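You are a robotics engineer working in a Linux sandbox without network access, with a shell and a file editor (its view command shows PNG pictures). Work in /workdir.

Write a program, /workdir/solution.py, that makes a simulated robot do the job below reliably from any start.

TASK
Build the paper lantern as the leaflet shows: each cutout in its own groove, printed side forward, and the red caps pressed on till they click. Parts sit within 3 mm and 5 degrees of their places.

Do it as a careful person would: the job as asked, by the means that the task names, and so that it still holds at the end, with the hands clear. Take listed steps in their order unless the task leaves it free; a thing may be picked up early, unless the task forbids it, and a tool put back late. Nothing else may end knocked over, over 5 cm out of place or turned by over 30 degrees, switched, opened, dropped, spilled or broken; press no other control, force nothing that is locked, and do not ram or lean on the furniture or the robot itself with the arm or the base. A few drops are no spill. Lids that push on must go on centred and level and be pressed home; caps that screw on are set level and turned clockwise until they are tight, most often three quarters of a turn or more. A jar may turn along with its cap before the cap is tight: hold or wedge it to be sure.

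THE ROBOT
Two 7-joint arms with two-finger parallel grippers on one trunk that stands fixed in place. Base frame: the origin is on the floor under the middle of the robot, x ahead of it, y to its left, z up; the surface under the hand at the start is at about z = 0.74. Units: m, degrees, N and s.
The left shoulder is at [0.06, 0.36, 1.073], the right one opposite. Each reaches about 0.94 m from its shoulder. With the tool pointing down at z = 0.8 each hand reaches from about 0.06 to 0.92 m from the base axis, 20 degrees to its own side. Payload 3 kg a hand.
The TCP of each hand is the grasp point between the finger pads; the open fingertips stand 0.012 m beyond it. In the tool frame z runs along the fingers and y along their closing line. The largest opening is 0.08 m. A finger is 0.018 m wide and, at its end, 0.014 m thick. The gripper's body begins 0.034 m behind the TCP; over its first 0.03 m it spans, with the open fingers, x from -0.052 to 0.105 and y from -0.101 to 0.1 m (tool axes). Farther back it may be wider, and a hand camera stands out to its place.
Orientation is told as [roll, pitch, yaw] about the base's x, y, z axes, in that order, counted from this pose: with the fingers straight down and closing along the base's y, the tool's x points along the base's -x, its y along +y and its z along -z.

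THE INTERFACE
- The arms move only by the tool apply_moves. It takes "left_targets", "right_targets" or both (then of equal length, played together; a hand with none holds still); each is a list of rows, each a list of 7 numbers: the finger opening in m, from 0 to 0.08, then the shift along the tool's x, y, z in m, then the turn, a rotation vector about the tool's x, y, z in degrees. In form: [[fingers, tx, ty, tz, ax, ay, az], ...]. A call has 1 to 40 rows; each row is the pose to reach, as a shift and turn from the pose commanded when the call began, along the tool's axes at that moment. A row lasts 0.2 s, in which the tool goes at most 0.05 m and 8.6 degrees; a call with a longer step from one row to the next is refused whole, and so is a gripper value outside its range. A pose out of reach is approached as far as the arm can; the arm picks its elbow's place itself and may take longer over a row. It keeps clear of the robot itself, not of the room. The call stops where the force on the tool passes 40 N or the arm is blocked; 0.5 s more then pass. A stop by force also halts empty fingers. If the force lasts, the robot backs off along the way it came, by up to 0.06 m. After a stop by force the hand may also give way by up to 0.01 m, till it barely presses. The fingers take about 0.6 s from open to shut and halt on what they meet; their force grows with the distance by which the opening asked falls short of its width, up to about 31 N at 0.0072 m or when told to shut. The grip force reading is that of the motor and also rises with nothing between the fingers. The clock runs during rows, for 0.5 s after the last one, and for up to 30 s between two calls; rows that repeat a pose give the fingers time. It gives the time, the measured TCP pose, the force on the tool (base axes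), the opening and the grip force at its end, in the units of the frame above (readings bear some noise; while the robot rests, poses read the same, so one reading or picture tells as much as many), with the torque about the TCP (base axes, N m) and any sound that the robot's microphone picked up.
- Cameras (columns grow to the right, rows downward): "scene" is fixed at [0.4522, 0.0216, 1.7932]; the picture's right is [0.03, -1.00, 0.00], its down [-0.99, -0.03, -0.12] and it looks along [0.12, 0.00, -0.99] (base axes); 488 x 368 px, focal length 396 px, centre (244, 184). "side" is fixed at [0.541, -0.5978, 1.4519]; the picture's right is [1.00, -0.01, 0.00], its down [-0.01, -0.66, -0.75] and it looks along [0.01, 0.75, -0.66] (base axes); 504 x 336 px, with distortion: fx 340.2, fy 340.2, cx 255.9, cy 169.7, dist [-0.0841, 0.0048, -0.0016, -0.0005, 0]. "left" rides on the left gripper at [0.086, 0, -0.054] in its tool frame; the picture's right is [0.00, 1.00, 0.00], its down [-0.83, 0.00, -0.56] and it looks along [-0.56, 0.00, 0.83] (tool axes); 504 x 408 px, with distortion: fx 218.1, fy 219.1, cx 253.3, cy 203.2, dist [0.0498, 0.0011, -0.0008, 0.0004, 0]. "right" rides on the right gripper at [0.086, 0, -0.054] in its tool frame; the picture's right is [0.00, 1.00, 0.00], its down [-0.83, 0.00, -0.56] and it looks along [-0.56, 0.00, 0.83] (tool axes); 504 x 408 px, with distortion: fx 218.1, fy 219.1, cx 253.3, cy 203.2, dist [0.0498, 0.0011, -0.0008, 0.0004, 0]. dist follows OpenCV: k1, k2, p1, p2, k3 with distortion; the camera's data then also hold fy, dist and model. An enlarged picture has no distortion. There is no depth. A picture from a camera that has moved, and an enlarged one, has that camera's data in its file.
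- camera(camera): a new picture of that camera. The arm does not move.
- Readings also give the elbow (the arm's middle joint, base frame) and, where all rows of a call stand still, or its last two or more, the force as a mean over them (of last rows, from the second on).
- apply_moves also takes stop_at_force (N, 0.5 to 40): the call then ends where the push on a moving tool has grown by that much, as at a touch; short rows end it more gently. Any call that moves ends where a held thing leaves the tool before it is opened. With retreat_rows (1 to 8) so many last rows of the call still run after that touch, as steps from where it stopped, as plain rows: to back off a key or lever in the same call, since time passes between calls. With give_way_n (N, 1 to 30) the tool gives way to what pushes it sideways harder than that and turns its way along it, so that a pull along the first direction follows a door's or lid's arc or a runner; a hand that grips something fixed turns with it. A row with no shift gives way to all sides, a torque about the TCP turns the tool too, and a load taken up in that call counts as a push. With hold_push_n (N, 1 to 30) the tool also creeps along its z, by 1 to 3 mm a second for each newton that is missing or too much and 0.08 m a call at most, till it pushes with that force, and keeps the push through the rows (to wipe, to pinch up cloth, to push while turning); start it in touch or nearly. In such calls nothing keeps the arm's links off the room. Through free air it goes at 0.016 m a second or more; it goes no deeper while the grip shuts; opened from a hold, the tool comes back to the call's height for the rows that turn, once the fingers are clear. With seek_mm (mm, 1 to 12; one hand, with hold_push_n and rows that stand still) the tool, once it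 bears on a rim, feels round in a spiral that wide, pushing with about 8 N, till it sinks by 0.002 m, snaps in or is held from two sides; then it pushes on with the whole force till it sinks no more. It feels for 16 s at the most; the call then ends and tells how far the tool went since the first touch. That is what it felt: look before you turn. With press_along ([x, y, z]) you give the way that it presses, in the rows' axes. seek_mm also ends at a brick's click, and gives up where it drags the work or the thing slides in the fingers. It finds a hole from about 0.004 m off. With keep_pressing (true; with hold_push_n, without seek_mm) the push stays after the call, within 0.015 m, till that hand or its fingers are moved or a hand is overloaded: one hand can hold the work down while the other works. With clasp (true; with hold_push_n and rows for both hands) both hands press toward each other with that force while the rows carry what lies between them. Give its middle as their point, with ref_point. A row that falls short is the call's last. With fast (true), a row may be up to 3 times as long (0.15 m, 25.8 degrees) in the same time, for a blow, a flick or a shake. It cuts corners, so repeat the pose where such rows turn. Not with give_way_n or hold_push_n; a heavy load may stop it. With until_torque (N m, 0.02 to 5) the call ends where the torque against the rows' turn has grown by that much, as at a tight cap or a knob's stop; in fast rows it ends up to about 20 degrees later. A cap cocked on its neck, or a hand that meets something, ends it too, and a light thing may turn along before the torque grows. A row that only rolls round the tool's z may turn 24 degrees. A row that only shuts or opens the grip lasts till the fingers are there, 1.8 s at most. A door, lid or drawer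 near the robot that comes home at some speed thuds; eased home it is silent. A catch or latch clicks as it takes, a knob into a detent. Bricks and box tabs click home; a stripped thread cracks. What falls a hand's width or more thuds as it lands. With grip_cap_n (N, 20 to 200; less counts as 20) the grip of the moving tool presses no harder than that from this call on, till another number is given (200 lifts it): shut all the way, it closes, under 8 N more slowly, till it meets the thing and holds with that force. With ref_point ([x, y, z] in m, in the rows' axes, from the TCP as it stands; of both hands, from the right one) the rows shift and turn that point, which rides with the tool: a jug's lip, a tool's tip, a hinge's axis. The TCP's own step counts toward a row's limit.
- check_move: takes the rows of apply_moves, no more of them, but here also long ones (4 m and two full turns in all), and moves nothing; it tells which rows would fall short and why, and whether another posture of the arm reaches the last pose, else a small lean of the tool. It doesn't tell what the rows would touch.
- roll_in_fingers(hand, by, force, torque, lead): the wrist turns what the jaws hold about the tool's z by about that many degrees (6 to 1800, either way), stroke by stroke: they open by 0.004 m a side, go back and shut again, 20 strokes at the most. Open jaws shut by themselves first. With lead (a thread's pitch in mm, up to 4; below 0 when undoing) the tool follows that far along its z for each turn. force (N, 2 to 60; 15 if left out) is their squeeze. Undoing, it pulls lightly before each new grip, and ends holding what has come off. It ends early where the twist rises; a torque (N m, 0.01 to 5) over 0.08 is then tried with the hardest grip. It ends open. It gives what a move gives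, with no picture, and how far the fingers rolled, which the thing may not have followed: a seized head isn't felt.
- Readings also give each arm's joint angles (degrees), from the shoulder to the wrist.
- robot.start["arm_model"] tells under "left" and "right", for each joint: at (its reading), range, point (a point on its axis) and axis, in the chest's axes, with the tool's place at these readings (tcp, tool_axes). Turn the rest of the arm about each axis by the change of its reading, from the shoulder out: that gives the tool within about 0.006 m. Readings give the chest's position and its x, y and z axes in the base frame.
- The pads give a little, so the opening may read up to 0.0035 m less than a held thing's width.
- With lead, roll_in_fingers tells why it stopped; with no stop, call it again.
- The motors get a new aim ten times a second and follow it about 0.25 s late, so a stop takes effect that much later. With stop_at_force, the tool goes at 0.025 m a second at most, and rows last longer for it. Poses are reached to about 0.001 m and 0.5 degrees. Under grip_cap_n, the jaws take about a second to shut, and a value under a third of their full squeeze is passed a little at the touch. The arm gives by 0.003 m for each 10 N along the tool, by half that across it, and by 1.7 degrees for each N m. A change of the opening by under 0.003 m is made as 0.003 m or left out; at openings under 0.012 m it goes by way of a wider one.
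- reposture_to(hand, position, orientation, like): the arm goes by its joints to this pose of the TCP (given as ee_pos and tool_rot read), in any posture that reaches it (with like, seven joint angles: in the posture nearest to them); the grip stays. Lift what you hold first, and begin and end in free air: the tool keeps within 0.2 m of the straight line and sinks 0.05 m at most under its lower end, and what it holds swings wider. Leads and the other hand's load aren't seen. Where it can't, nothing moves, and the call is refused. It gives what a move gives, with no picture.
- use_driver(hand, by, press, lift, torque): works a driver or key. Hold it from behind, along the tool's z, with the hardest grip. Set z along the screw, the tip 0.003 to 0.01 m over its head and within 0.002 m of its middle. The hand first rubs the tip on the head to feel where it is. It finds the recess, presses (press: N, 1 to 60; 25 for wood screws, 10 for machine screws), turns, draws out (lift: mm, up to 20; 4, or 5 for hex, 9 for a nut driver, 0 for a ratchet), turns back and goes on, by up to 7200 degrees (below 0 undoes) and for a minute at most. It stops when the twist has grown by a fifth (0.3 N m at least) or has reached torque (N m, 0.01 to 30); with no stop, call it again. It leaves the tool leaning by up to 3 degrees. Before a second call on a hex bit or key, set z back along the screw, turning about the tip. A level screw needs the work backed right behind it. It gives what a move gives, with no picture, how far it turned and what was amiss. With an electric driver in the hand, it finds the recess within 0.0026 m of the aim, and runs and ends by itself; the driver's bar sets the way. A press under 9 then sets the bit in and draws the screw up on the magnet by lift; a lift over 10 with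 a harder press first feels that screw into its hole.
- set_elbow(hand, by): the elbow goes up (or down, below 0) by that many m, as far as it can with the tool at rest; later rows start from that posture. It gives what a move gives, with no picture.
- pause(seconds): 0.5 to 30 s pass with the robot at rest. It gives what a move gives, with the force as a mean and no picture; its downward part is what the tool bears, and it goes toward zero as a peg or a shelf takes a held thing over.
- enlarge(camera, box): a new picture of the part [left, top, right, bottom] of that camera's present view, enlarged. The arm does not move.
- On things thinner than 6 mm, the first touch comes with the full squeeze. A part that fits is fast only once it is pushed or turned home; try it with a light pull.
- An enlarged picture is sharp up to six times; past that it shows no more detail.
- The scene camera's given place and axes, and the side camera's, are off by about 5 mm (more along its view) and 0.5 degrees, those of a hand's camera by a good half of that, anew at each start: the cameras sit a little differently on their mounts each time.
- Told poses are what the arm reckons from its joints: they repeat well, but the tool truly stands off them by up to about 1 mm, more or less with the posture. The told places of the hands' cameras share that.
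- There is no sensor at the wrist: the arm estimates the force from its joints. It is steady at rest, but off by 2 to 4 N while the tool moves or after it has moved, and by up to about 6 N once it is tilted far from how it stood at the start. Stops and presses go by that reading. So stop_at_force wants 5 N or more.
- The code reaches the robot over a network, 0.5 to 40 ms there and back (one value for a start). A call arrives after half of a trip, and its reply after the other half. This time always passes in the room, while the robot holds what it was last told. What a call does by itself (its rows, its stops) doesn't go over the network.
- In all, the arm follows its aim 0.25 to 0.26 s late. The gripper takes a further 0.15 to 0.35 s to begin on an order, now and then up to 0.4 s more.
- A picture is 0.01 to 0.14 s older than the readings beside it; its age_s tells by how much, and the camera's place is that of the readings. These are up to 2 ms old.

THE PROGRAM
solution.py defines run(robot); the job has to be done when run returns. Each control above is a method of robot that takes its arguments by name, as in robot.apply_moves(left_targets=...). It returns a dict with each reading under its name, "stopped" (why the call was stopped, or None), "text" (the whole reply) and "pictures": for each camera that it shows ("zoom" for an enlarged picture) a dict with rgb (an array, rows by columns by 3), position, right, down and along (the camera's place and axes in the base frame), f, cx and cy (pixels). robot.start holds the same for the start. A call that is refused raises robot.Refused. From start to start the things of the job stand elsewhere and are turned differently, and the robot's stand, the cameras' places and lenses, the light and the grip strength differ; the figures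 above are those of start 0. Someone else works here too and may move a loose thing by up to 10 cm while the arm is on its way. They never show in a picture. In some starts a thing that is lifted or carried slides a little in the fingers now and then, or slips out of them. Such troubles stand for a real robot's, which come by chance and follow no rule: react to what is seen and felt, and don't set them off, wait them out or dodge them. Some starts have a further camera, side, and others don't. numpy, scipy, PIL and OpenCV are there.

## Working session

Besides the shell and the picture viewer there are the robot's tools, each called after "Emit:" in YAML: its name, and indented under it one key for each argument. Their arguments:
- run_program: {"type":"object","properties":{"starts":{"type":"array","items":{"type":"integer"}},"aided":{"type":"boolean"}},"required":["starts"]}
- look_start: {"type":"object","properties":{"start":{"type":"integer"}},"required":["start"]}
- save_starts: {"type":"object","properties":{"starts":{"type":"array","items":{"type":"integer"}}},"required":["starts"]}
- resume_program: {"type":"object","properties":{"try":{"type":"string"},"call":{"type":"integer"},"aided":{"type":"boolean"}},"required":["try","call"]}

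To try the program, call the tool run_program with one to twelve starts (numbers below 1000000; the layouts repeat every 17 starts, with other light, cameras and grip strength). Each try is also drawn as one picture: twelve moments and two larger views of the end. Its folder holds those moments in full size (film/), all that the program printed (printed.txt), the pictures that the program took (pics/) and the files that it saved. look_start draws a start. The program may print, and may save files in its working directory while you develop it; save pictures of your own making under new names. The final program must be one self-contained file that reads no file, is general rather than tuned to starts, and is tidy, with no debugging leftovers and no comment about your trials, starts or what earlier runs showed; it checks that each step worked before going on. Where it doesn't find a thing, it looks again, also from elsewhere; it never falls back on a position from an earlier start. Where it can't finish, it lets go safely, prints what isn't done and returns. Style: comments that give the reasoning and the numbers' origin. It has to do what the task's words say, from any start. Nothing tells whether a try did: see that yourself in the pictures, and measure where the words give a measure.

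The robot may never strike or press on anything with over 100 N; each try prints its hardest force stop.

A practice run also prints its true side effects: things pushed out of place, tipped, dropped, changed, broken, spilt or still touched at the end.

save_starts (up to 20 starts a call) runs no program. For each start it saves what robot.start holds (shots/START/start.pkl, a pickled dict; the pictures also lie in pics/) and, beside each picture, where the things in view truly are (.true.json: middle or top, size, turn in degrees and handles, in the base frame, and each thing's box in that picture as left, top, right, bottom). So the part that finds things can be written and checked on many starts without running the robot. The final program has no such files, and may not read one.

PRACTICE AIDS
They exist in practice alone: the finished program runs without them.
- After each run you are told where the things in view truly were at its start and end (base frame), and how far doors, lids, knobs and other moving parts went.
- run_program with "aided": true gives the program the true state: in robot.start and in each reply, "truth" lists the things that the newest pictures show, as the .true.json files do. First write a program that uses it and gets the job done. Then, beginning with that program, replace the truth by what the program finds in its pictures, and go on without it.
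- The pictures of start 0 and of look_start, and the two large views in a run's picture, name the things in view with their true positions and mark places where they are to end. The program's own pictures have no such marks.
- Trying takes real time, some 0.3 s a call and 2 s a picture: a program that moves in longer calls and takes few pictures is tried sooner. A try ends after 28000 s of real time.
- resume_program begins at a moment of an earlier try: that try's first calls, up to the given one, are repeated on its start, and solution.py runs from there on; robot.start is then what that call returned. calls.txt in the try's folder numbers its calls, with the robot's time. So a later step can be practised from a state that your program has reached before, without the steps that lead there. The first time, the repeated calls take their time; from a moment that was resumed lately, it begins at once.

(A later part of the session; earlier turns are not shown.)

```bash
cd /workdir; cat src/30_vision.py src/35_search.py
```

```text
# ----------------------------------------------------------------------------------------------
# Pictures, and fitting shapes to their edges
# ----------------------------------------------------------------------------------------------

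# Where a hand's camera is told to sit (tool axes); its x is the picture's right, its z the view.
MOUNT = pose((0.086, 0.0, -0.05405), turn((0, -34.22, 0)) @ turn((0, 0, 90)))


class Body:
    """A shape with a pose: in the base frame, or in the tool frame of the hand that holds it.

    `slack` says how far a fit may move it from `prior`: three shifts (mm) and three turns
    (degrees) along its own axes."""

    def __init__(self, shape, T, slack=None, hand=None, name=""):
        self.shape, self.T, self.hand, self.name = shape, T, hand, name
        self.prior, self.slack = T, slack
        self.support = self.seen = 0.0

    def loosen(self, slack, T=None):
        self.T = self.prior = self.T if T is None else T
        self.slack = slack
        return self

    def nudge(self, step):
        self.T = self.T @ pose(step[:3], turn(np.degrees(step[3:])))


class View:
    """An undistorted picture with its camera. For a hand's camera, `mount` is a Body in the tool frame."""

    def __init__(self, picture, mount=None, blockers=()):
        self.rgb = np.asarray(picture["rgb"])[..., :3]
        self.smooth = cv2.GaussianBlur(self.rgb.astype(np.float32), (0, 0), 0.7)
        self.f, self.centre = float(picture["f"]), np.array([picture["cx"], picture["cy"]], float)
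        self.size = np.array(self.rgb.shape[1::-1])
        axes = np.column_stack([picture[k] for k in ("right", "down", "along")])
        told = pose(picture["position"], Rotation.from_matrix(axes).as_matrix())
        self.mount, self.blockers, self.tensors = mount, list(blockers), {}
        # The told pose of the tool is a Body too, so that a fit can allow for its small errors.
        self.carrier = Body(None, told @ inverse(MOUNT) if mount else told)

    @property
    def camera(self):
        return self.carrier.T @ self.mount.T if self.mount else self.carrier.T

    def place(self, body):
        """A body's pose in the base frame when the picture was taken."""
        return self.carrier.T @ body.T if body.hand else body.T

    def project(self, points):
        """Pixels and depths of points in the base frame."""
        local = apply(inverse(self.camera), points)
        depth = np.maximum(local[..., 2], 1e-3)
        return local[..., :2] / depth[..., None] * self.f + self.centre, depth

    def on_level(self, pixels, z):
        """Where the lines of sight through these pixels meet the level z."""
        flat = (np.asarray(pixels, float) - self.centre) / self.f
        rays = np.concatenate([flat, np.ones_like(flat[..., :1])], -1) @ self.camera[:3, :3].T
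        eye = self.camera[:3, 3]
        return eye + rays * ((z - eye[2]) / np.minimum(rays[..., 2], -1e-3))[..., None]

    def edge_tensor(self, blur_px):
        """Direction and (saturated) strength of the colour edges, spread over so many pixels."""
        if blur_px not in self.tensors:
            gx, gy = (cv2.Sobel(self.smooth, cv2.CV_32F, *d) / 8 for d in ((1, 0), (0, 1)))
            tensor = np.dstack([(gx * gx).sum(2), (gx * gy).sum(2), (gy * gy).sum(2)])
            tensor /= tensor[..., :1] + tensor[..., 2:] + 10.0 ** 2
            self.tensors[blur_px] = cv2.GaussianBlur(tensor, (0, 0), blur_px)
        return self.tensors[blur_px]

    def inside(self, pixels, margin=3):
        return np.all((pixels > margin) & (pixels < self.size - 1 - margin), -1)

    def visible(self, points, others=(), grow=1.0 * MM, own=None):
        """Which points (of the body `own`) lie in the picture, behind neither the hand nor other bodies."""
        shown = self.inside(self.project(points)[0])
        for body in dict.fromkeys(b for b in [*self.blockers, *others] if b is not own):
            into = inverse(self.place(body))
            shown[shown] = ~body.shape.hides(apply(into, self.camera[:3, 3]), apply(into, points[shown]), grow)
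        return shown


def sample(image, pixels):
    """Bilinear look-up at an array of (column, row)."""
    flat = pixels.reshape(-1, 2).astype(np.float32)
    count = len(flat)
    flat = np.resize(flat, (count // 1024 + 1, 1024, 2))
    values = cv2.remap(image, flat, None, cv2.INTER_LINEAR, borderMode=cv2.BORDER_REPLICATE)
    return values.reshape((-1,) + image.shape[2:])[:count].reshape(pixels.shape[:-1] + image.shape[2:])


class Outline:
    """The points on a body's edges that a view should show, and where it does show edges near them."""

    def __init__(self, view, body, others, spacing_px=7.0, grow=1.0 * MM):
        self.view, self.body = view, body
        T, shape = view.place(body), body.shape
        points, edge = shape.outline(apply(inverse(T), view.camera[:3, 3]), spacing_px / view.f)
        shown = view.visible(apply(T, points), others, grow, body)
        self.points, self.edge = points[shown], edge[shown]
        self.tangents = unit(shape.b[self.edge] - shape.a[self.edge])

    def in_picture(self):
        T = self.view.place(self.body)
        pixels, depth = self.view.project(apply(T, self.points))
        ahead = self.view.project(apply(T, self.points + 1e-4 * self.tangents))[0]
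        along = unit(ahead - pixels)
        return pixels, depth, along, along[:, ::-1] * (1, -1)

    def measure(self, reach):
        """Look across each point, up to `reach` (m; 2.5 px at least), for a step in colour."""
        pixels, depth, along, self.normals = self.in_picture()
        span = np.clip(reach * self.view.f / depth, 2.5, 40)
        steps = np.arange(-np.ceil(span.max()) - 2, np.ceil(span.max()) + 2.1, 0.5)
        grid = pixels[:, None] + steps[:, None] * self.normals[:, None]
        profile = sum(sample(self.view.smooth, grid + k * along[:, None]) for k in (-2, -1, 0, 1, 2)) / 5
        slope = np.linalg.norm(profile[:, 2:] - profile[:, :-2], axis=2)    # levels per pixel
        left, mid, right, steps = slope[:, :-2], slope[:, 1:-1], slope[:, 2:], steps[2:-2]
        peak = (mid >= left) & (mid > right) & (np.abs(steps) <= span[:, None])
        merit = peak * np.sqrt(np.minimum(mid, 40)) * np.exp(-0.7 * (steps / span[:, None]) ** 2)
        i, j = np.arange(len(pixels)), merit.argmax(1)
        bend = np.minimum(left[i, j] - 2 * mid[i, j] + right[i, j], -1e-6)
        offset = steps[j] + 0.25 * np.clip((left[i, j] - right[i, j]) / bend, -1, 1)
        self.found = pixels + offset[:, None] * self.normals
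        # Grain alone gives slopes of up to about 2 levels a pixel; from 8 on an edge is beyond doubt.
        self.quality = np.clip((mid[i, j] - 2) / 6, 0, 1) * peak[i, j]
        # Points on one edge share their errors, so a long edge counts as no more than four.
        self.share = np.minimum(1, 4 / np.bincount(self.edge)[self.edge])

    def residuals(self):
        """Distances (m) from the edges found, their noise, the points, and d(distance)/d(point)."""
        view = self.view
        points = apply(view.place(self.body), self.points)
        pixels, depth = view.project(points)
        slant = np.sum(self.normals * (pixels - view.centre), 1) / view.f
        gradient = np.c_[self.normals, -slant] @ view.camera[:3, :3].T
        scale = depth / view.f
        noise = np.hypot(0.4 * scale, 0.12 * MM)    # 0.4 px in the picture, 0.12 mm in the shapes
        return np.sum(self.normals * (pixels - self.found), 1) * scale, noise, points, gradient


def solve(outlines, free, reach):
    """One robust Gauss-Newton step on the poses of the free bodies."""
    column = {id(b): slice(6 * i, 6 * i + 6) for i, b in enumerate(free)}
    H, g = np.zeros((6 * len(free),) * 2), np.zeros(6 * len(free))
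    for body in free:
        slack = np.r_[np.array(body.slack[:3]) * MM, np.radians(body.slack[3:])]
        off = inverse(body.prior) @ body.T
        H[column[id(body)], column[id(body)]] += np.diag(slack ** -2)
        g[column[id(body)]] += np.r_[off[:3, 3], np.radians(rotvec(off))] / slack ** 2
    for o in outlines:
        r, noise, points, gradient = o.residuals()
        movers = [(o.body, o.view.place(o.body), 1), (o.view.mount, o.view.camera, -1)]
        if not o.body.hand:
            movers.append((o.view.carrier, o.view.carrier.T, -1))
        J = np.zeros((len(r), len(g)))
        for body, T, sign in movers:
            if id(body) in column:
                J[:, column[id(body)]] = sign * np.c_[gradient @ T[:3, :3],
                                                      np.cross(points - T[:3, 3], gradient) @ T[:3, :3]]
        weight = o.quality * o.share / noise ** 2 / (1 + (r / np.maximum(2 * noise, reach / 2)) ** 2) ** 2
        H += J.T @ (J * weight[:, None])
        g += J.T @ (weight * r)
    step = -np.linalg.solve(H, g)
    for body in free:
        body.nudge(step[column[id(body)]])


def fit(views, bodies, others=(), reaches=(4, 2, 1, 0.5), also_free=()):
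    """Move the bodies onto the edges in the views, looking ever less far (mm).

    Each body's `support` is then the part of its visible outline that lies on an edge."""
    free = [b for b in [*bodies, *also_free] if b.slack is not None]
    outlines = []
    for reach in np.array(reaches) * MM:
        outlines = [Outline(v, b, [*bodies, *others], grow=min(reach, 1.5 * MM)) for v in views for b in bodies]
        outlines = [o for o in outlines if len(o.points)]
        for o in outlines:
            o.measure(reach)
        for _ in range(3):
            solve(outlines, free, reach)
    for body in bodies:
        hits = [np.zeros(0)]
        for o in outlines:
            if o.body is body:
                r, noise = o.residuals()[:2]
                hits.append((np.abs(r) < 2.5 * noise) & (o.quality > 0.15))
        hits = np.concatenate(hits)
        body.seen, body.support = len(hits), hits.sum() / max(len(hits), 1)
    return outlines


def edge_scores(view, body, moves, blur, others=()):
    """How well the body's outline lies on edges after each of many small moves (4 x 4, its own axes)."""
    outline = Outline(view, body, others, spacing_px=10.0)
    if len(outline.points) < 8:
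        return np.zeros(len(moves))
    _, depth, _, normals = outline.in_picture()
    nx, ny = normals.T
    blur_px = max(1.0, round(2 * blur * MM * view.f / np.median(depth)) / 2)
    placed = view.place(body) @ moves
    pixels = view.project(outline.points @ placed[:, :3, :3].transpose(0, 2, 1) + placed[:, None, :3, 3])[0]
    xx, xy, yy = np.moveaxis(sample(view.edge_tensor(blur_px), pixels), -1, 0)
    across = xx * nx * nx + 2 * xy * nx * ny + yy * ny * ny
    # An edge along the outline counts for it, one across it (clutter) against it.
    # Long edges count with the root of their length, so that short ones are heard too.
    weight = np.bincount(outline.edge)[outline.edge] ** -0.5
    return ((1.5 * across - 0.5 * (xx + yy)) * view.inside(pixels)) @ weight / weight.sum()


def grid_moves(x=(0,), y=(0,), z=(0,), about_x=(0,), about_y=(0,), about_z=(0,), pivot=(0, 0, 0)):
    """All combinations of these shifts (mm) and turns (degrees, about the pivot), as poses."""
    grid = np.array(list(itertools.product(x, y, z, about_x, about_y, about_z)), float)
    moves = np.tile(np.eye(4), (len(grid), 1, 1))
    moves[:, :3, :3] = Rotation.from_rotvec(grid[:, 3:], degrees=True).as_matrix()
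    moves[:, :3, 3] = grid[:, :3] * MM + pivot - moves[:, :3, :3] @ np.asarray(pivot, float)
    return moves


def spread(limit, step):
    return np.arange(-round(limit / step), round(limit / step) + 1) * step


def snap(views, body, moves, blur, others=()):
    """Make the one of these moves after which the body fits the views best, give or take `blur` mm."""
    scores = sum(edge_scores(v, body, moves, blur, others) for v in views)
    body.T = body.T @ moves[scores.argmax()]
    return scores.max() / len(views)

class PlanView:
    """Pictures redrawn as from straight above, for finding a shape wherever and however it is turned."""

    CELL, CORNER, CELLS = 2 * MM, np.array([0.25, -0.6]), (400, 640)    # what the two arms reach

    def __init__(self, views):
        self.views, self.spectra = views, {}
        self.places = self.CORNER + np.stack(np.indices(self.CELLS), -1) * self.CELL

    def redrawn(self, view, z):
        """The picture as if all of it lay at the level z, and which cells it covers."""
        points = np.dstack([self.places, np.full(self.CELLS, z)])
        pixels = view.project(points)[0]
        coarse = view.visible(points[2::4, 2::4].reshape(-1, 3), grow=3 * MM).reshape(np.array(self.CELLS) // 4)
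        return sample(view.smooth, pixels), np.kron(ndimage.binary_erosion(coarse), np.ones((4, 4), bool))

    def spectrum(self, z):
        """Edges at the level z, as complex numbers of twice their direction: so both sides of a
        line agree, and edges that cross (the mat's grid, clutter) cancel."""
        key = round(z / MM)
        if key not in self.spectra:
            field, count = 0, 0.5
            for view in self.views:
                image, covered = self.redrawn(view, z)
                g = (cv2.Sobel(image, cv2.CV_32F, 0, 1) + 1j * cv2.Sobel(image, cv2.CV_32F, 1, 0)) / 8
                field = field + covered * (g * g).sum(2) / ((np.abs(g) ** 2).sum(2) + 10.0 ** 2)
                count = count + covered
            self.spectra[key] = fft.fft2(ndimage.gaussian_filter(field / count, 1.3).astype(np.complex64))
        return self.spectra[key]

    def search(self, shape, z, yaws, count):
        """The upright poses at which the shape's level rims lie best on edges, best first."""
        rim = shape.sharp & (np.abs(shape.a[:, 2] - shape.b[:, 2]) < 1e-6) & (
            np.maximum(shape.n1[:, 2], shape.n2[:, 2]) > 0.9)
        a, b = shape.a[rim], shape.b[rim]
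        counts = np.ceil(np.linalg.norm(b - a, axis=1) / self.CELL).astype(int)
        along = np.concatenate([(np.arange(c) + 0.5) / c for c in counts])
        steps = np.repeat(b - a, counts, axis=0)
        points = np.repeat(a, counts, axis=0) + along[:, None] * steps
        normals = -np.exp(2j * np.arctan2(steps[:, 1], steps[:, 0]))
        weights = np.linalg.norm(steps, axis=1) / np.repeat(counts, counts)
        levels = np.round(points[:, 2], 4)
        best, best_yaw = np.full(self.CELLS, -1.0), np.zeros(self.CELLS)
        for yaw in yaws:
            cells = np.round(apply(upright(0, 0, 0, yaw), points)[:, :2] / self.CELL).astype(int)
            product = 0
            for level in np.unique(levels):
                here, template = levels == level, np.zeros(self.CELLS, np.complex64)
                np.add.at(template, tuple(cells[here].T), (weights * normals)[here] * np.exp(2j * np.radians(yaw)))
                product = product + self.spectrum(z + level) * np.conj(fft.fft2(template))
            score = fft.ifft2(product).real / weights.sum()
            best_yaw[score > best], best = yaw, np.maximum(best, score)
        peaks = np.argwhere(best == ndimage.maximum_filter(best, 9))
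        peaks = sorted(map(tuple, peaks), key=lambda cell: -best[cell])[:count]
        return [upright(*self.places[cell], z, best_yaw[cell]) for cell in peaks]
```

```bash
cd /workdir; cat src/40_arm.py src/45_kinds.py src/50_bench.py
```

```text
# ----------------------------------------------------------------------------------------------
# One arm: reach, moves, grip and camera
# ----------------------------------------------------------------------------------------------

# From robot.start["arm_model"]: shoulder to elbow, elbow to wrist, and the wrist's place,
# which is so far behind the TCP and so far off the tool's axis.
UPPER_ARM, FOREARM, WRIST_BEHIND, WRIST_ASIDE = 0.3266, 0.3928, 0.207, 0.088
FOREARM_KINK = 12.1    # degrees between the forearm's roll axis and the line from elbow to wrist
WIDE_OPEN = 0.08


class Trouble(Exception):
    """A step didn't work. The hands are at rest, and the step may be tried again."""


class Hand:
    def __init__(self, robot, side):
        self.robot, self.side = robot, side
        self.sign = 1 if side == "left" else -1
        model, self.lens = robot.start["arm_model"][side], robot.start["pictures"][side]
        self.shoulder = np.add(model["point"][0], robot.start["chest position"])
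        self.roll_range = model["range"][6]
        self.mount = Body(None, MOUNT, (3, 3, 3, 0.4, 0.4, 0.4))    # the camera's stated error
        self.base = np.eye(4)    # brings this arm's told poses into line with the other's
        self.reply = robot.start
        self.opening = min(self.width, WIDE_OPEN)
        self.held = None
        self.sync(View(self.lens, self.mount))

    @property
    def width(self):
        return self.reply[self.side + "_width"]

    @property
    def force(self):
        return np.array(self.reply[self.side + "_force"])

    def reading(self):
        R = Rotation.from_euler("xyz", self.reply[self.side + "_tool_rot"], degrees=True).as_matrix()
        return self.offset @ pose(self.reply[self.side + "_ee_pos"], R @ FINGERS_DOWN)

    def sync(self, view):
        """Poses are kept as the pictures tell them. The readings differ from those by a steady offset."""
        self.T, self.offset = view.carrier.T, np.eye(4)
        self.offset = self.T @ inverse(self.reading())

    def spare_reach(self, T):
        """By how much (m) the arm could stretch further at this pose."""
        local = T[:3, :3].T @ (T[:3, 3] - self.shoulder) - (0, 0, WRIST_BEHIND)
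        return UPPER_ARM + FOREARM - np.hypot(np.hypot(*local[:2]) - WRIST_ASIDE, local[2])

    def posture(self, T):
        """With the elbow up: the wrist's place, its bend, and how far its roll is from an end (degrees)."""
        z = T[:3, 2]
        flange = T[:3, 3] - WRIST_BEHIND * z
        forearm = flange - self.shoulder
        for _ in range(4):
            aside = unit(forearm - z * (forearm @ z))
            wrist = flange - WRIST_ASIDE * aside
            line = wrist - self.shoulder
            span = np.linalg.norm(line)
            cosine = (span ** 2 + FOREARM ** 2 - UPPER_ARM ** 2) / (2 * span * FOREARM)
            dip = np.arccos(np.clip(cosine, -1, 1)) + np.radians(FOREARM_KINK)
            line /= span
            forearm = np.cos(dip) * line - np.sin(dip) * unit(UP - line * line[2])
        roll = self.sign * np.degrees(np.arctan2(-aside @ T[:3, 1], -aside @ T[:3, 0]))
        low, high = self.roll_range
        return wrist, angle_between(forearm, z), (high - low) / 2 - abs(wrap(roll - (low + high) / 2))

    def strain(self, T):
        """A cost that grows as the arm nears full stretch, the end of its roll or a straight wrist."""
        spare = self.spare_reach(T) / MM
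        if spare < 1.5:
            return np.inf
        _, bend, roll = self.posture(T)
        if roll < 4 or bend < 12:
            return np.inf
        return 0.2 * max(0, 20 - spare) + 0.1 * max(0, 30 - roll) + 0.1 * max(0, 30 - bend) + (165 - roll) / 200

    def within_reach(self, T, spare=1 * MM):
        """The pose, drawn in level toward the shoulder if the arm is too short for it."""
        for _ in range(4):
            lack = spare - self.spare_reach(T)
            if lack > 0:
                T = shifted(T, lack * unit((self.shoulder - T[:3, 3]) * (1, 1, 0)))
        return T

    def twist(self, T):
        """The tool's turn about its own axis, counted so that it never wraps within the wrist's range."""
        level = swing(T[:3, 2], -UP) @ T[:3, :3] @ FINGERS_DOWN
        toward = T[:3, 3] - self.shoulder
        middle = np.degrees(np.arctan2(toward[1], toward[0])) + self.sign * np.mean(self.roll_range)
        return middle + wrap(heading(level) - middle)

    def line(self, A, B, step=0.04):
        """Poses from A (left out) to B: a straight line, turning the way that the wrist can."""
        (ta, tb), za = (self.twist(A), self.twist(B)), A[:3, 2]
        if gap(A, B)[1] < 20:
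            tb = ta + wrap(tb - ta)
        lean = rotvec(swing(za, B[:3, 2]))
        count = int(max(gap(A, B)[0] / step, (abs(tb - ta) + 1.5 * np.linalg.norm(lean)) / 8)) + 1
        return [pose(A[:3, 3] + t * (B[:3, 3] - A[:3, 3]),
                     swing(-UP, turn(t * lean) @ za) @ turn((0, 0, ta + t * (tb - ta))) @ FINGERS_DOWN)
                for t in np.arange(1, count + 1) / count]

    def play(self, poses, **options):
        """One call of apply_moves. False if it was stopped or fell short."""
        back = inverse(self.T)
        rows = [[float(v) for v in (self.opening, *(back @ T)[:3, 3], *rotvec(back @ T))] for T in poses]
        self.reply = self.robot.apply_moves(**{self.side + "_targets": rows}, **options)
        arrived = not self.reply["stopped"] and "out of reach" not in self.reply["text"]
        self.T = poses[-1] if arrived else self.reading()
        return arrived

    def move(self, goal, step=0.04, rest=0, **options):
        """Go straight to the goal and rest there for so many rows. False if it didn't get there."""
        poses = [self.within_reach(T) for T in self.line(self.T, goal, step) + [goal] * rest]
        size = 20 if gap(self.T, goal)[1] > 20 or len(poses) > 40 else 40    # 20 rows turn by 160 degrees at most
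        return all(self.play(poses[i:i + size], **options) for i in range(0, len(poses), size))

    def set_opening(self, opening, **options):
        self.opening = opening
        self.play([self.T], **options)

    def rest(self, seconds=0.5):
        self.reply = self.robot.pause(seconds=seconds)

    def look(self, points=None, margin=12):
        """A picture from where the hand is, enlarged to just hold these points (base frame)."""
        lens = self.lens
        size = np.array(lens["rgb"].shape[1::-1], float)
        low, high = np.zeros(2), size
        if points is not None:
            local = apply(inverse(self.T @ self.mount.T), points)
            flat = np.clip(local[:, :2] / np.maximum(local[:, 2:], 0.01), -1.3, 1.3)
            flat *= 1 + lens.get("dist", [0])[0] * np.sum(flat ** 2, 1, keepdims=True)
            pixels = np.clip(flat * lens["f"] + (lens["cx"], lens["cy"]), 0, size)
            # Past six times, enlarging adds no detail.
            part = size * np.clip(np.max((np.ptp(pixels, axis=0) + 2 * margin) / size), 1 / 6, 1)
            low = np.clip((pixels.min(0) + pixels.max(0) - part) / 2, 0, size - part)
            high = low + part
        reply = self.robot.enlarge(camera=self.side, box=[int(round(v)) for v in (*low, *high)])
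        gripper = Body(gripper_shape(round(self.width / 2 / MM * 4) / 4), np.eye(4), hand=self)
        view = View(reply["pictures"]["zoom"], self.mount, [gripper] + [self.held] * bool(self.held))
        view.carrier.T = self.base @ view.carrier.T
        self.sync(view)
        return view


class Room:
    """A map of how high things stand. Nothing on the table overhangs, so where a hand is clear of
    this map, so is its way straight up."""

    CELL, CORNER, CELLS = 2 * MM, np.array([0.0, -0.8]), (650, 850)
    MARGINS = (2, 4, 8, 14)    # mm

    def __init__(self, bodies, table):
        heights = np.full(self.CELLS, table, np.float32)
        pieces = [apply(body.T, solid.corners) for body in bodies for solid in body.shape.solids]
        for corners in sorted(pieces, key=lambda c: c[:, 2].max()):
            cells = np.round((corners[:, 1::-1] - self.CORNER[::-1]) / self.CELL * 16).astype(np.int32)
            cv2.fillConvexPoly(heights, cv2.convexHull(cells), float(corners[:, 2].max()), shift=4)
        self.grown = [cv2.dilate(heights, cv2.getStructuringElement(cv2.MORPH_ELLIPSE, (m + 1, m + 1)))
                      for m in self.MARGINS]

    def margin(self, points, loose):
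        """The widest of the margins (mm) that the points keep. Those not `loose` (fingertips, a
        part being set down) are meant to come close to what is under them."""
        cells = np.clip(np.round((points[:, :2] - self.CORNER) / self.CELL).astype(int), 0, np.array(self.CELLS) - 1)
        kept = 0
        for margin, heights in zip(self.MARGINS, self.grown):
            if np.any(points[:, 2] - np.where(loose, margin, 0.5) * MM < heights[cells[:, 0], cells[:, 1]]):
                break
            kept = margin
        return kept

    def clearance(self, hand, T, opening, carrying=False):
        """The margin that a hand keeps at a pose: with its wrist and, on its way, with its load."""
        own = hand_skin(round(opening / 2 / MM))
        if carrying and hand.held:
            own = np.vstack([own, apply(hand.held.T, hand.held.shape.skin)])
        points = np.vstack([apply(T, own), hand.posture(T)[0] + WRIST_BALL])
        return self.margin(points, np.r_[carrying | (own[:, 2] < 0), np.ones(len(WRIST_BALL), bool)])


WRIST_BALL = lathe([(25, -68), (55, -45), (72, 0)], sides=16).skin(8 * MM)


@functools.lru_cache(maxsize=None)
def hand_skin(half):
    return np.vstack([gripper_shape(half).skin, HAND_REST.skin])

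# ----------------------------------------------------------------------------------------------
# How each kind of part is held
# ----------------------------------------------------------------------------------------------

def tool_at(x, z, spin, lean):
    """The tool's pose in a part's axes. It leans about its closing line; above 0 lifts the camera."""
    return pose((x * MM, 0, z * MM), turn((0, 0, spin)) @ FINGERS_DOWN @ turn((0, lean, 0)))


def tip_depth(lean):
    """How far (mm) the lowest corner of a fingertip, which is 18 wide, lies under the TCP."""
    return FINGERTIP * np.cos(np.radians(lean)) + 9 * abs(np.sin(np.radians(lean)))


def spins(step):
    return [(upright(0, 0, 0, a), 0.0) for a in range(0, 360, step)]


@dataclasses.dataclass(eq=False)
class Kind:
    shape: Shape
    width: float        # mm between the pads
    room: float         # mm more than that are opened to take it
    grips: list         # (tool's pose in the part's axes, cost)
    turns: list         # (pose, cost): how else the part may be thought to stand when it is taken
    entry: float        # mm above its seat at which it meets the frame
    slack: tuple        # how far a close look may correct its pose (see Body)


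def card_grips():
    """By the top bar, the TCP 3 mm under the edge. The camera lies in the card's plane and sees
    its lower corner only from beyond its end, so the hand goes toward one end."""
    grips = []
    for side, offset, lean in itertools.product((0, 180), (15, 25, 35, 45, 55, 0, -15, -30, -45), spread(24, 8)):
        G = upright(0, 0, 0, side) @ tool_at(-offset, CARD_HEIGHT - 15 + tip_depth(lean), 0, lean)
        blind = abs((G @ MOUNT)[0, 3]) < (CARD_HALF + 15) * MM
        grips.append((G, 0.08 * abs(offset - 15) + 0.15 * abs(lean) + 12 * blind))
    return grips


# A card can rock by 3.7 degrees in its stand's slot. Taking it rocked gains 5 mm of reach a degree.
ROCKED = [(pose(rotation=turn((a, 0, 0))), 0.8 * abs(a)) for a in (0, -1.5, 1.5, -3, 3)]
CARDS = Kind(CARD, 2.06, 20, card_grips(), ROCKED, WALL_TOP - FLOOR, (2, 2, 1, 1.5, 0.5, 1))
# The fingertips stay 2.5 mm above a ring's rim, 2 mm above the roof's plate, 2.5 mm above a cap's foot.
TEALIGHTS = Kind(TEALIGHT, 36.9, 14, [(tool_at(0, 8.5 + tip_depth(a), 0, a), 0.1 * abs(a)) for a in spread(32, 8)],
                 spins(10), RING_TOP - FLOOR, (2, 2, 2, 5, 5, 0.01))
ROOFS = Kind(ROOF, 26, 16, [(tool_at(0, 9 + tip_depth(a), spin, a), 0.2 * abs(a) + 3 * abs(np.cos(np.radians(spin))))
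                            for a in spread(16, 8) for spin in range(0, 180, 15)],
             spins(180), PIN_TOP - WALL_TOP, (2, 2, 2, 2, 2, 2))
CAPS = Kind(CAP, 18, 12, [(tool_at(0, 2.5 + tip_depth(a), 0, a), 0.3 * abs(a)) for a in spread(24, 6)],
            spins(10), PIN_TOP - WALL_TOP - ROOF_PLATE, (2, 2, 1, 1, 1, 0.01))


class Part(Body):
    """A thing to be built in. `seat` is its pose in the frame's axes once it is."""

    def __init__(self, kind, T, name):
        super().__init__(kind.shape, T, kind.slack, name=name)
        self.kind, self.seat, self.stand = kind, None, None


# ----------------------------------------------------------------------------------------------
# What stands where, and moving the hands safely above it
# ----------------------------------------------------------------------------------------------

ON_MAT = TABLE + MAT_HEIGHT * MM
SAFE_HEIGHT = ON_MAT + (WALL_TOP + 30 + 15) * MM    # 15 mm over the finished lantern's knob
TOUCH = 8.0    # N; the force reading drifts by up to 6


def eye_pose(eye, yaw, pitch=0.0):
    """The tool's pose that puts its camera at `eye`; at pitch 0 that looks 34 degrees ahead of straight down."""
    R = turn((0, 0, yaw)) @ turn((0, pitch, 0)) @ FINGERS_DOWN
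    return pose(eye - R @ MOUNT[:3, 3], R)


class Bench:
    def __init__(self, robot):
        self.hands = self.left, self.right = [Hand(robot, side) for side in ("left", "right")]
        self.mat = self.frame = self.keep_out = None
        self.stands, self.parts = [], []

    def bodies(self, *without):
        """All that is known to stand on the table."""
        known = [self.mat, self.keep_out, self.frame, *self.stands, *self.parts]
        return [b for b in known if b and not b.hand and b not in without]

    def room(self, *without):
        return Room(self.bodies(*without), TABLE)

    def riders(self, body):
        """The parts that sit in the frame, or in a stand."""
        return [p for p in self.parts if not p.hand and (p.stand is body or body is self.frame and p.seat is not None)]

    def raised(self, hand, T):
        """The pose, lifted till the hand and its load pass over everything."""
        points = hand_skin(round(WIDE_OPEN / 2 / MM))
        if hand.held:
            points = np.vstack([points, apply(hand.held.T, hand.held.shape.bounds)])
        return shifted(T, UP * max(0.0, SAFE_HEIGHT - apply(T, points)[:, 2].min()))

    def rise(self, hand):
        top = self.raised(hand, hand.T)
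        if gap(hand.T, top)[0] > 2 * MM and not hand.move(top, step=0.025) and hand.reply["stopped"]:
            raise Trouble(f"the {hand.side} hand was stopped on its way up")

    def travel(self, hand, goal, alone=True):
        """Up, and over to above the goal. The other hand first gets out of the way."""
        if alone:
            self.park(self.left if hand is self.right else self.right)
        self.rise(hand)
        if not hand.move(self.raised(hand, goal), rest=2) and hand.reply["stopped"]:
            raise Trouble(f"the {hand.side} hand was stopped on its way")

    def park(self, hand):
        """High up in front of its own shoulder."""
        home = pose(hand.shoulder + (0.27, 0.03 * hand.sign, 0.03), FINGERS_DOWN)
        if gap(hand.T, home)[0] > 0.02:
            self.travel(hand, home, alone=False)

    def look_at(self, body, slant=20, yaws=range(-80, 81, 20), hands=None, distance=0.28):
        """A close picture of a body, `slant` degrees off straight down, from where it shows best."""
        corners = apply(body.T, body.shape.bounds)
        samples = apply(body.T, body.shape.skin[::max(1, len(body.shape.skin) // 40)]) + 2 * MM * UP
        options = []
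        for hand, yaw in itertools.product(hands or [h for h in self.hands if not h.held], yaws):
            eye = corners.mean(0) + turn((0, 0, yaw)) @ turn((0, -slant, 0)) @ UP * distance
            T = hand.within_reach(self.raised(hand, eye_pose(eye, yaw)), 5 * MM)
            seen_from = (T @ MOUNT)[:3, 3]
            hidden = np.zeros(len(samples), bool)
            for other in self.bodies(body, self.mat, *self.riders(body)):
                into = inverse(other.T)
                hidden |= other.shape.hides(apply(into, seen_from), apply(into, samples), 2 * MM)
            cost = hand.strain(T) + 30 * hidden.mean() + 100 * np.linalg.norm(seen_from - eye)
            options.append((cost + 3 * gap(hand.T, T)[0], hand, T))
        cost, hand, T = min(options, key=lambda option: option[0])
        if cost == np.inf:
            raise Trouble(f"no camera gets a view of the {body.name}")
        self.travel(hand, T)
        return hand.look(corners, margin=14)

    def refit(self, views, body, reach=0.0, slack=None):
        """Correct a standing body's pose from pictures, searching `reach` mm around; True if it is there."""
        before, others = body.T, self.bodies(body)
        riders = [(p, inverse(before) @ p.T) for p in self.riders(body)]
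        turns = np.abs(body.shape.bounds[:, :2]).max() > 0.05    # the small parts are round
        coarse, fine = spread(reach, 1.5), spread(1.5, 0.5)
        snap(views[-1:], body, grid_moves(coarse, coarse, about_z=spread(reach / 4 * turns, 1)), 0.9, others)
        snap(views[-1:], body, grid_moves(fine, fine, about_z=spread(0.8 * turns, 0.4)), 0.3, others)
        fit(views, [body.loosen(slack or body.slack)], others, (1.5, 1, 0.6, 0.4))
        found = body.support > 0.65 and body.seen >= 12
        if not found:
            body.T = before
        for part, relative in riders:
            part.T = body.T @ relative
        return found
```

```bash
cd /workdir; cat src/55_finder.py src/60_builder.py
```

```text
# ----------------------------------------------------------------------------------------------
# Finding the things
# ----------------------------------------------------------------------------------------------

FLAT = (4, 4, 1.5, 0.4, 0.4, 2)    # slack of a thing that stands level
# Shares of red and green in each card's colour.
CARD_COLOURS = {"diffuser": (0.36, 0.34), "star": (0.52, 0.39), "mountain": (0.19, 0.34), "forest": (0.14, 0.46),
                "village": (0.69, 0.19), "fir": (0.24, 0.48), "gate": (0.50, 0.34)}
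# Camera places (hand, x, y) that cover the arms' reach; the later ones look behind tall things.
STATIONS = (("right", 0.58, -0.33), ("left", 0.58, 0.36), ("right", 0.55, -0.05), ("left", 0.62, 0.10),
            ("right", 0.66, -0.45), ("left", 0.66, 0.50), ("right", 0.40, -0.20), ("left", 0.40, 0.25))


class Finder:
    def __init__(self, bench):
        self.bench = bench

    def overviews(self):
        """Views from high above: from three stations first, then from one more each time."""
        views = []
        for side, x, y in STATIONS:
            hand = getattr(self.bench, side)
            self.bench.travel(hand, eye_pose(np.array([x, y, TABLE + 0.45]), 0, 17))
            views.append(hand.look())
            if len(views) >= 3:
                yield views

    def survey(self):
        """Find all that isn't known, looking from further stations while something is missing."""
        bench = self.bench
        for views in self.overviews():
            if not bench.frame:
                self.find_frame(PlanView(views))
                if not bench.frame:
                    continue
                self.calibrate()
            plan = PlanView(views)
            if not bench.mat:
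                self.find_mat(plan)
            self.find_stands(plan)
            self.find_loose(plan)
            if not self.missing():
                return
        raise Trouble("not found: " + ", ".join(self.missing()))

    def missing(self):
        names = [b.name for b in self.bench.parts] + [b.name for b in (self.bench.frame, self.bench.mat) if b]
        wanted = ("frame", "mat", "roof", "tealight", "tealight", "cap", "cap", *CARD_ORDER)
        return list((collections.Counter(wanted) - collections.Counter(names)).elements())

    def find_frame(self, plan):
        for T in plan.search(FRAME, ON_MAT, range(0, 360, 4), 3):
            frame = Body(FRAME, T, (6, 6, 5, 1, 1, 3), name="frame")    # wide: the cameras aren't checked yet
            if self.bench.refit([self.bench.look_at(frame, distance=0.32)], frame, 14):
                self.bench.frame = frame
                return

    def calibrate(self):
        """Find how the cameras truly sit on the hands: so that the frame stands in one place
        from whichever side it is seen, and the fingers where they are."""
        bench, frame = self.bench, self.bench.frame
        marks = Body(finger_marks(WIDE_OPEN / 2 / MM), np.eye(4), hand=True)
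        seen_at = {}
        for hand in sorted(bench.hands, key=lambda h: gap(h.T, frame.T)[0]):
            own = Body(FRAME, upright(*frame.T[:2, 3], ON_MAT, heading(frame.T)), (9, 9, 2, 0.4, 0.4, 3))
            toward = frame.T[:3, 3] - hand.shoulder
            views, outlines = [], []
            for yaw in np.degrees(np.arctan2(toward[1], toward[0])) + np.array([0, -80, 80]):
                views.append(bench.look_at(frame, 25, yaw + spread(10, 10), [hand], 0.30))
                twin = Body(FRAME, frame.T)
                snap(views[-1:], twin, grid_moves(spread(16, 2), spread(16, 2), about_z=spread(1, 1)), 1.2)
                outlines += fit(views[-1:], [twin.loosen((6, 6, 5, 1, 1, 3))], reaches=(3, 1.5, 0.8))
                outlines[-1].body = own
            free = [hand.mount] + [v.carrier.loosen((0.3, 0.3, 0.3, 0.05, 0.05, 0.05)) for v in views]
            for reach in (30, 15, 8, 4, 2):
                solve(outlines, [own, *free], reach * MM)
            views.append(hand.look(apply(hand.T, marks.shape.bounds)))
            views[-1].blockers = []
            fit(views, [own, marks], reaches=(3, 2, 1, 0.5), also_free=free)
            seen_at[hand] = own.T
        # Each arm stands off its told poses by its own millimetre or so. Let them meet in the middle.
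        middle = np.mean([T[:3, 3] for T in seen_at.values()], 0)
        for hand, T in seen_at.items():
            hand.base = pose(middle - T[:3, 3])
            frame.loosen(FLAT, hand.base @ T)

    def find_mat(self, plan):
        bench = self.bench
        mat = Body(MAT, plan.search(MAT, TABLE, np.arange(0, 180, 1.5), 1)[0], (8, 8, 1, 0.1, 0.1, 2), name="mat")
        fit(plan.views, [mat], bench.bodies(), (6, 3, 2))
        if mat.support > 0.5:
            # The leaflet stands 25 mm behind the mat and leans back by 20 degrees. Keep out of all that strip.
            away = upright(*mat.T[:3, 3], heading(mat.T) + 180 * (mat.T[0, 1] < 0))
            steps = [box(-500, 500, 180 + 0.36 * z, 400, 0, z + 10, False) for z in range(0, 260, 10)]
            bench.mat, bench.keep_out = mat, Body(Shape(steps), away)

    def find_stands(self, plan):
        bench = self.bench
        if len(bench.stands) == 2:
            return
        loaded = {n: joined([(STANDS[n], np.eye(4))] + [(CARD, T) for T in slot_places(n)]) for n in STANDS}
        tried = [s.T for s in bench.stands]
        for T in plan.search(loaded[3], ON_MAT, range(0, 180, 3), 40):
            if len(bench.stands) == 2 or len(tried) == 5:
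                break
            if any(gap(T, other)[0] < 0.12 for other in tried) or not self.is_free(T):
                continue
            tried.append(T)
            T = T @ upright(0, 0, 0, 180 * (T[0, 1] < 0))    # its y away from the robot
            view = bench.look_at(Body(loaded[4], T, name="stand"), 38, [heading(T) + 90])
            for count in (4, 3):    # three slots would fit a part of four
                if self.read_stand(view, Body(loaded[count], T), count):
                    break
        if len(bench.stands) == 2:
            cards = [p for p in bench.parts if p.kind is CARDS]
            distances = np.linalg.norm([[c.colour - CARD_COLOURS[n] for n in CARD_ORDER] for c in cards], axis=2)
            for i, j in zip(*linear_sum_assignment(distances ** 2)):
                cards[i].name = CARD_ORDER[j]

    def read_stand(self, view, whole, count):
        """Fit a stand and its cards, and note each card's colour and printed side."""
        bench = self.bench
        for _ in range(2):
            snap([view], whole, grid_moves(spread(8, 2), spread(64, 2), about_z=spread(1.5, 1.5)), 1.2, bench.bodies())
        stand = Body(STANDS[count], whole.T, FLAT, name="stand")
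        cards = [Part(CARDS, whole.T @ T, "card") for T in slot_places(count)]
        for card in cards:
            snap([view], card, grid_moves(about_x=spread(6, 0.4)), 0.5, [stand, *cards])
            card.loosen((3, 1.5, 1, 3, 0.3, 1)).stand = stand
        fit([view], [stand, *cards], bench.bodies(), (3, 2, 1, 0.5))
        if min(b.support for b in [stand, *cards]) < 0.7:
            return False
        x, z = np.meshgrid(np.arange(-70, 70, 0.3), np.arange(CARD_HEIGHT - 7.5, CARD_HEIGHT - 1.5, 0.3))
        for card in cards:
            bar = sample(view.smooth, view.project(apply(card.T, np.dstack([x, 0 * x - 1, z]) * MM))[0])
            colour, light = np.median(bar, (0, 1)), bar.mean(2)
            card.colour = colour[:2] / colour.sum()
            # The print's snow stands out of the top bar by 14 % or more, the grain of a blank face by 3 %.
            if np.percentile(light - ndimage.median_filter(light, 15), 99.5) < 0.06 * light.mean():
                card.T = card.T @ upright(0, 0, 0, 180)
            card.loosen(CARDS.slack)
        bench.stands.append(stand)
        bench.parts += cards
        return True

    def is_free(self, T):
        """Whether no known thing, bar the mat, stands at this place."""
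        return self.bench.room().margin(np.array([[*T[:2, 3], ON_MAT + 3 * MM]]), False) > 0

    def floor_under(self, T):
        on_mat = self.bench.mat and MAT.solids[0].outside(apply(inverse(self.bench.mat.T), [*T[:2, 3], TABLE + MM])) < 0
        return ON_MAT if on_mat else TABLE

    def red_spots(self, plan):
        """Places of red spots of a cap's size, the reddest first."""
        spots = []
        for view in plan.views:
            image, covered = plan.redrawn(view, ON_MAT + 8 * MM)
            r, g, b = np.moveaxis(image, -1, 0)
            redness = (r - 2 * g + b) / (r + 10) * (r > b) * covered    # 0.7 for a cap, about 0 for wood
            count, _, stats, centres = cv2.connectedComponentsWithStats((redness > 0.3).astype(np.uint8))
            for area, centre in zip(stats[1:, cv2.CC_STAT_AREA] * (plan.CELL / MM) ** 2, centres[1:, ::-1]):
                top = np.r_[plan.CORNER + centre * plan.CELL, ON_MAT + 8 * MM]
                if 60 < area < 700 and view.visible(top[None], self.bench.bodies(self.bench.mat))[0]:
                    spots.append((abs(area - 330), upright(*top)))
        return [T for _, T in sorted(spots, key=lambda spot: spot[0])]

    def find_loose(self, plan):
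        """The roof, tealights and caps. Each candidate has to bear a close look."""
        bench = self.bench
        for kind, name in ((ROOFS, "roof"), (TEALIGHTS, "tealight"), (CAPS, "cap")):
            if name not in self.missing():
                continue
            if kind is CAPS:
                places = self.red_spots(plan)
            elif kind is ROOFS:
                places = plan.search(ROOF, ON_MAT - 3 * MM, range(0, 180, 4), 12)
            else:
                places = plan.search(Shape(lines=circle(0, 0, 20, 18.5)), ON_MAT - 3 * MM, [0], 12)
            tried = []
            for T in places:
                if name not in self.missing() or len(tried) == 4:
                    break
                if self.is_free(T) and all(gap(T, other)[0] > 0.015 for other in tried):
                    tried.append(T)
                    part = Part(kind, upright(*T[:2, 3], self.floor_under(T), heading(T)), name)
                    if self.examine(part):
                        bench.parts.append(part)

    def examine(self, part):
        """Look closely at a loose part from two sides. It may lie aslant on the mat's edge."""
        bench = self.bench
        slack = {ROOFS: (4, 4, 4, 4, 4, 2), TEALIGHTS: (4, 4, 4, 15, 15, 0.01), CAPS: (4, 4, 4, 3, 3, 0.01)}[part.kind]
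        first = bench.look_at(part, 20, distance=0.24)
        if part.kind is not CAPS:
            tilts = spread(4, 2) if part.kind is ROOFS else spread(24, 8)
            snap([first], part, grid_moves(spread(10, 2), spread(10, 2), about_x=tilts, about_y=tilts), 1.5, bench.bodies())
        if not bench.refit([first], part, 10, slack):
            return False
        yaw = heading(first.carrier.T @ pose(rotation=FINGERS_DOWN))
        second = bench.look_at(part, 25, [yaw + a for a in (-120, -90, -60, 60, 90, 120)], distance=0.24)
        fit([first, second], [part.loosen(slack)], bench.bodies(), (5, 4))
        found = bench.refit([first, second], part, 0, slack)
        part.loosen(part.kind.slack)
        return found


# ----------------------------------------------------------------------------------------------
# Building
# ----------------------------------------------------------------------------------------------

Plan = collections.namedtuple("Plan", "cost part hand grasp seat")    # grasp: in the part's axes
CROWDING = {0: np.inf, 2: 8.0, 4: 4.0, 8: 1.0, 14: 0.0}    # cost of each margin (mm)


def in_frame(x, y, z, yaws):
    return [upright(x * MM, y * MM, z * MM, yaw) for yaw in yaws]


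class Builder:
    def __init__(self, robot):
        self.bench = Bench(robot)
        self.finder = Finder(self.bench)

    # -- Choosing the hand and the grip

    def letting_go(self, kind, held):
        """How far above its seat a part is let go. The fingers don't fit between the cards, so a
        card slides the last bit of its groove, from where the fingertips are 1.5 mm above them."""
        if kind is not CARDS:
            return 0.0
        tips = apply(inverse(held), np.array([[-9, 0, FINGERTIP], [9, 0, FINGERTIP]]) * MM)
        return (CARD_HEIGHT + 1.5) * MM - tips[:, 2].min()

    def cheapest(self, hand, options, room, opening, limit=np.inf):
        """Of (cost, tool's pose, choice), the best (cost, choice) with strain and crowding added."""
        best = (limit, None)
        for cost, T, choice in sorted(((c + hand.strain(T), T, x) for c, T, x in options), key=lambda o: o[0]):
            if cost >= best[0]:
                break
            cost += CROWDING[room.clearance(hand, T, opening)]
            if cost < best[0]:
                best = (cost, choice)
        return best if best[1] is not None else (np.inf, None)

    def best_seat(self, hand, kind, held, seats, room, limit=np.inf):
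        options = []
        for seat in seats:
            T = self.bench.frame.T @ seat @ inverse(held)
            cost = hand.strain(shifted(T, UP * (kind.entry + 14) * MM))
            options.append((cost, shifted(T, UP * self.letting_go(kind, held)), seat))
        return self.cheapest(hand, options, room, (kind.width + 9) * MM, limit)

    def plan(self, parts, seats):
        """The easiest way to bring one of these parts to one of these seats."""
        best = Plan(np.inf, None, None, None, None)
        for part in parts:
            kind, room = part.kind, self.bench.room(part)
            for (grip, cost), hand in itertools.product(sorted(kind.grips, key=lambda g: g[1]), self.bench.hands):
                cost += 1.0 * gap(hand.T, part.T)[0]
                if cost >= best.cost:
                    continue
                options = [(c, part.T @ turned @ grip, turned @ grip) for turned, c in kind.turns]
                taking, grasp = self.cheapest(hand, options, room, (kind.width + kind.room) * MM, best.cost - cost)
                if grasp is not None:
                    setting, seat = self.best_seat(hand, kind, inverse(grip), seats, room, best.cost - cost - taking)
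                    if seat is not None:
                        best = Plan(cost + taking + setting, part, hand, grasp, seat)
        if best.part is None:
            raise Trouble(f"neither hand can bring the {parts[0].name} to its place")
        return best

    # -- Taking a part

    def take(self, plan):
        bench, part, hand, kind = self.bench, plan.part, plan.hand, plan.part.kind
        corners = apply(part.T, part.shape.bounds)
        bench.rise(hand)
        hand.opening = (kind.width + kind.room) * MM
        bench.travel(hand, shifted(part.T @ plan.grasp, UP * 0.09))
        views = [hand.look(corners)]
        if not all(bench.refit(views, body, 6) for body in (part.stand, part) if body):
            raise Trouble(f"the {part.name} isn't where it was")
        # 40 mm up, the fingertips are still above the part.
        if not hand.move(shifted(part.T @ plan.grasp, UP * 0.04), rest=2, stop_at_force=TOUCH):
            raise Trouble(f"something is in the way above the {part.name}")
        views.append(hand.look(corners))
        if not bench.refit(views, part):
            raise Trouble(f"the {part.name} isn't where it was")
        grasp = part.T @ plan.grasp
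        if not (hand.move(shifted(grasp, UP * 0.025)) and hand.move(grasp, rest=2, stop_at_force=TOUCH)):
            raise Trouble(f"something is in the way at the {part.name}")
        hand.set_opening(0.0)
        # The pads give by up to 3.5 mm. On nothing they read 0.2 to 0.9 mm.
        if not kind.width - 4 < hand.width / MM < kind.width + 1.5:
            hand.set_opening((kind.width + kind.room) * MM)
            raise Trouble(f"the fingers missed the {part.name}")
        held = inverse(hand.reading()) @ part.T
        # The pads turn the part upright between them and bring it to the middle.
        axis = held[:3, 1] if kind is CARDS else held[:3, 2]
        squared = (0, np.sign(axis[1]), 0) if kind is CARDS else axis * (1, 0, 1)
        held = pose(rotation=swing(axis, unit(squared))) @ held
        part.T, part.hand, part.stand, hand.held = shifted(held, (0, -held[1, 3], 0)), hand, None, part
        bench.rise(hand)

    # -- Setting it in

    def sight(self, hand, seat, reach=0.0):
        """Measure the frame and the held part in the same pictures, so that the camera's errors cancel."""
        bench, part, frame = self.bench, hand.held, self.bench.frame
        load = apply(hand.T @ part.T, part.shape.bounds)
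        views = [hand.look(np.vstack([load, apply(frame.T, FRAME.bounds)]))]
        if part.kind is CARDS:
            end = np.sign((inverse(part.T) @ MOUNT)[0, 3])
            near = np.array([[end * CARD_HALF, 0, 0], [end * CARD_HALF, 0, CARD_HEIGHT]]) * MM
            views.append(hand.look(apply(hand.T @ part.T, near), 25))
        else:
            views.append(hand.look(np.vstack([load, apply(frame.T @ seat, part.shape.bounds)]), 25))
        if not bench.refit(views, frame, reach, FLAT):
            raise Trouble("the frame isn't where it was")
        slack = {CARDS: (2, 0.5, 2, 0.7, 2, 0.5), ROOFS: (2, 2, 2, 2, 2, 2)}.get(part.kind, (1.5, 1.5, 1.5, 2, 2, 0.01))
        fit(views, [part.loosen(slack)], [], (2, 1, 0.5, 0.4))
        if part.support < 0.5:
            raise Trouble(f"the {part.name} doesn't sit in the fingers as it did")

    def set_in(self, hand, seats):
        bench, part, kind = self.bench, hand.held, hand.held.kind
        seat = self.best_seat(hand, kind, part.T, seats, bench.room())[1]
        if seat is None:
            raise Trouble(f"the {hand.side} hand can't bring the {part.name} to its place")

        def above(height):
            return bench.frame.T @ pose((0, 0, height)) @ seat @ inverse(part.T)

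        hover = (kind.entry + 6) * MM
        bench.travel(hand, above(hover))
        self.sight(hand, seat, 6)
        for _ in range(4):
            if not hand.move(above(hover), rest=2, stop_at_force=TOUCH):
                raise Trouble(f"something is in the way above the {part.name}'s place")
            self.sight(hand, seat)
            if gap(hand.T @ part.T, above(hover) @ part.T)[0] < 1.0 * MM:
                break
        hand.move(above(hover), rest=1)
        end = self.letting_go(kind, part.T)
        force = 25 if kind is CAPS else TOUCH
        hand.move(above(end - (3 * MM if kind is not CARDS else 0)), step=0.005, stop_at_force=force)
        short = (inverse(bench.frame.T @ seat) @ hand.reading() @ part.T)[2, 3] - end
        if short > 2.5 * MM and kind is not CAPS:
            hand.move(above(hover))
            raise Trouble(f"the {part.name} caught {short / MM:.0f} mm short of its seat")
        hand.set_opening(max(kind.width + 9, 14) * MM)
        hand.held = part.hand = None
        part.seat, part.T = seat, bench.frame.T @ seat
        hand.move(shifted(hand.T, UP * 0.04), rest=2)
        view = hand.look(apply(part.T, part.shape.bounds), 25)
        bench.refit([view], bench.frame, 0, FLAT)
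        bench.refit([view], part, 0, kind.slack)

    def install(self, name, seats):
        parts = [p for p in self.bench.parts if p.name == name and p.seat is None]
        taken = [p.seat for p in self.bench.parts if p.name == name and p.seat is not None]
        seats = [s for s in seats if all(gap(s, other)[0] > 0.01 for other in taken)]
        plan = self.plan(parts, seats)
        self.take(plan)
        self.set_in(plan.hand, seats)

    def build(self):
        self.finder.survey()
        around = range(0, 360, 10)
        for _ in range(2):
            self.install("tealight", [T for s in (-1, 1) for T in in_frame(s * RING_X, RING_Y, FLOOR, around)])
        for i, name in enumerate(CARD_ORDER):
            self.install(name, in_frame(0, (3 - i) * GROOVE_PITCH, FLOOR, (0, 180) if name == "diffuser" else (0,)))
        self.install("roof", in_frame(0, 0, WALL_TOP, (0, 180)))
        for _ in range(2):
            self.install("cap", [T for s in (-1, 1) for T in in_frame(s * PIN_X, 0, WALL_TOP + ROOF_PLATE, around)])
        for hand in self.bench.hands:
            self.bench.park(hand)


def run(robot):
    try:
        Builder(robot).build()
    except Trouble as trouble:
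        print("Not done:", trouble)
```

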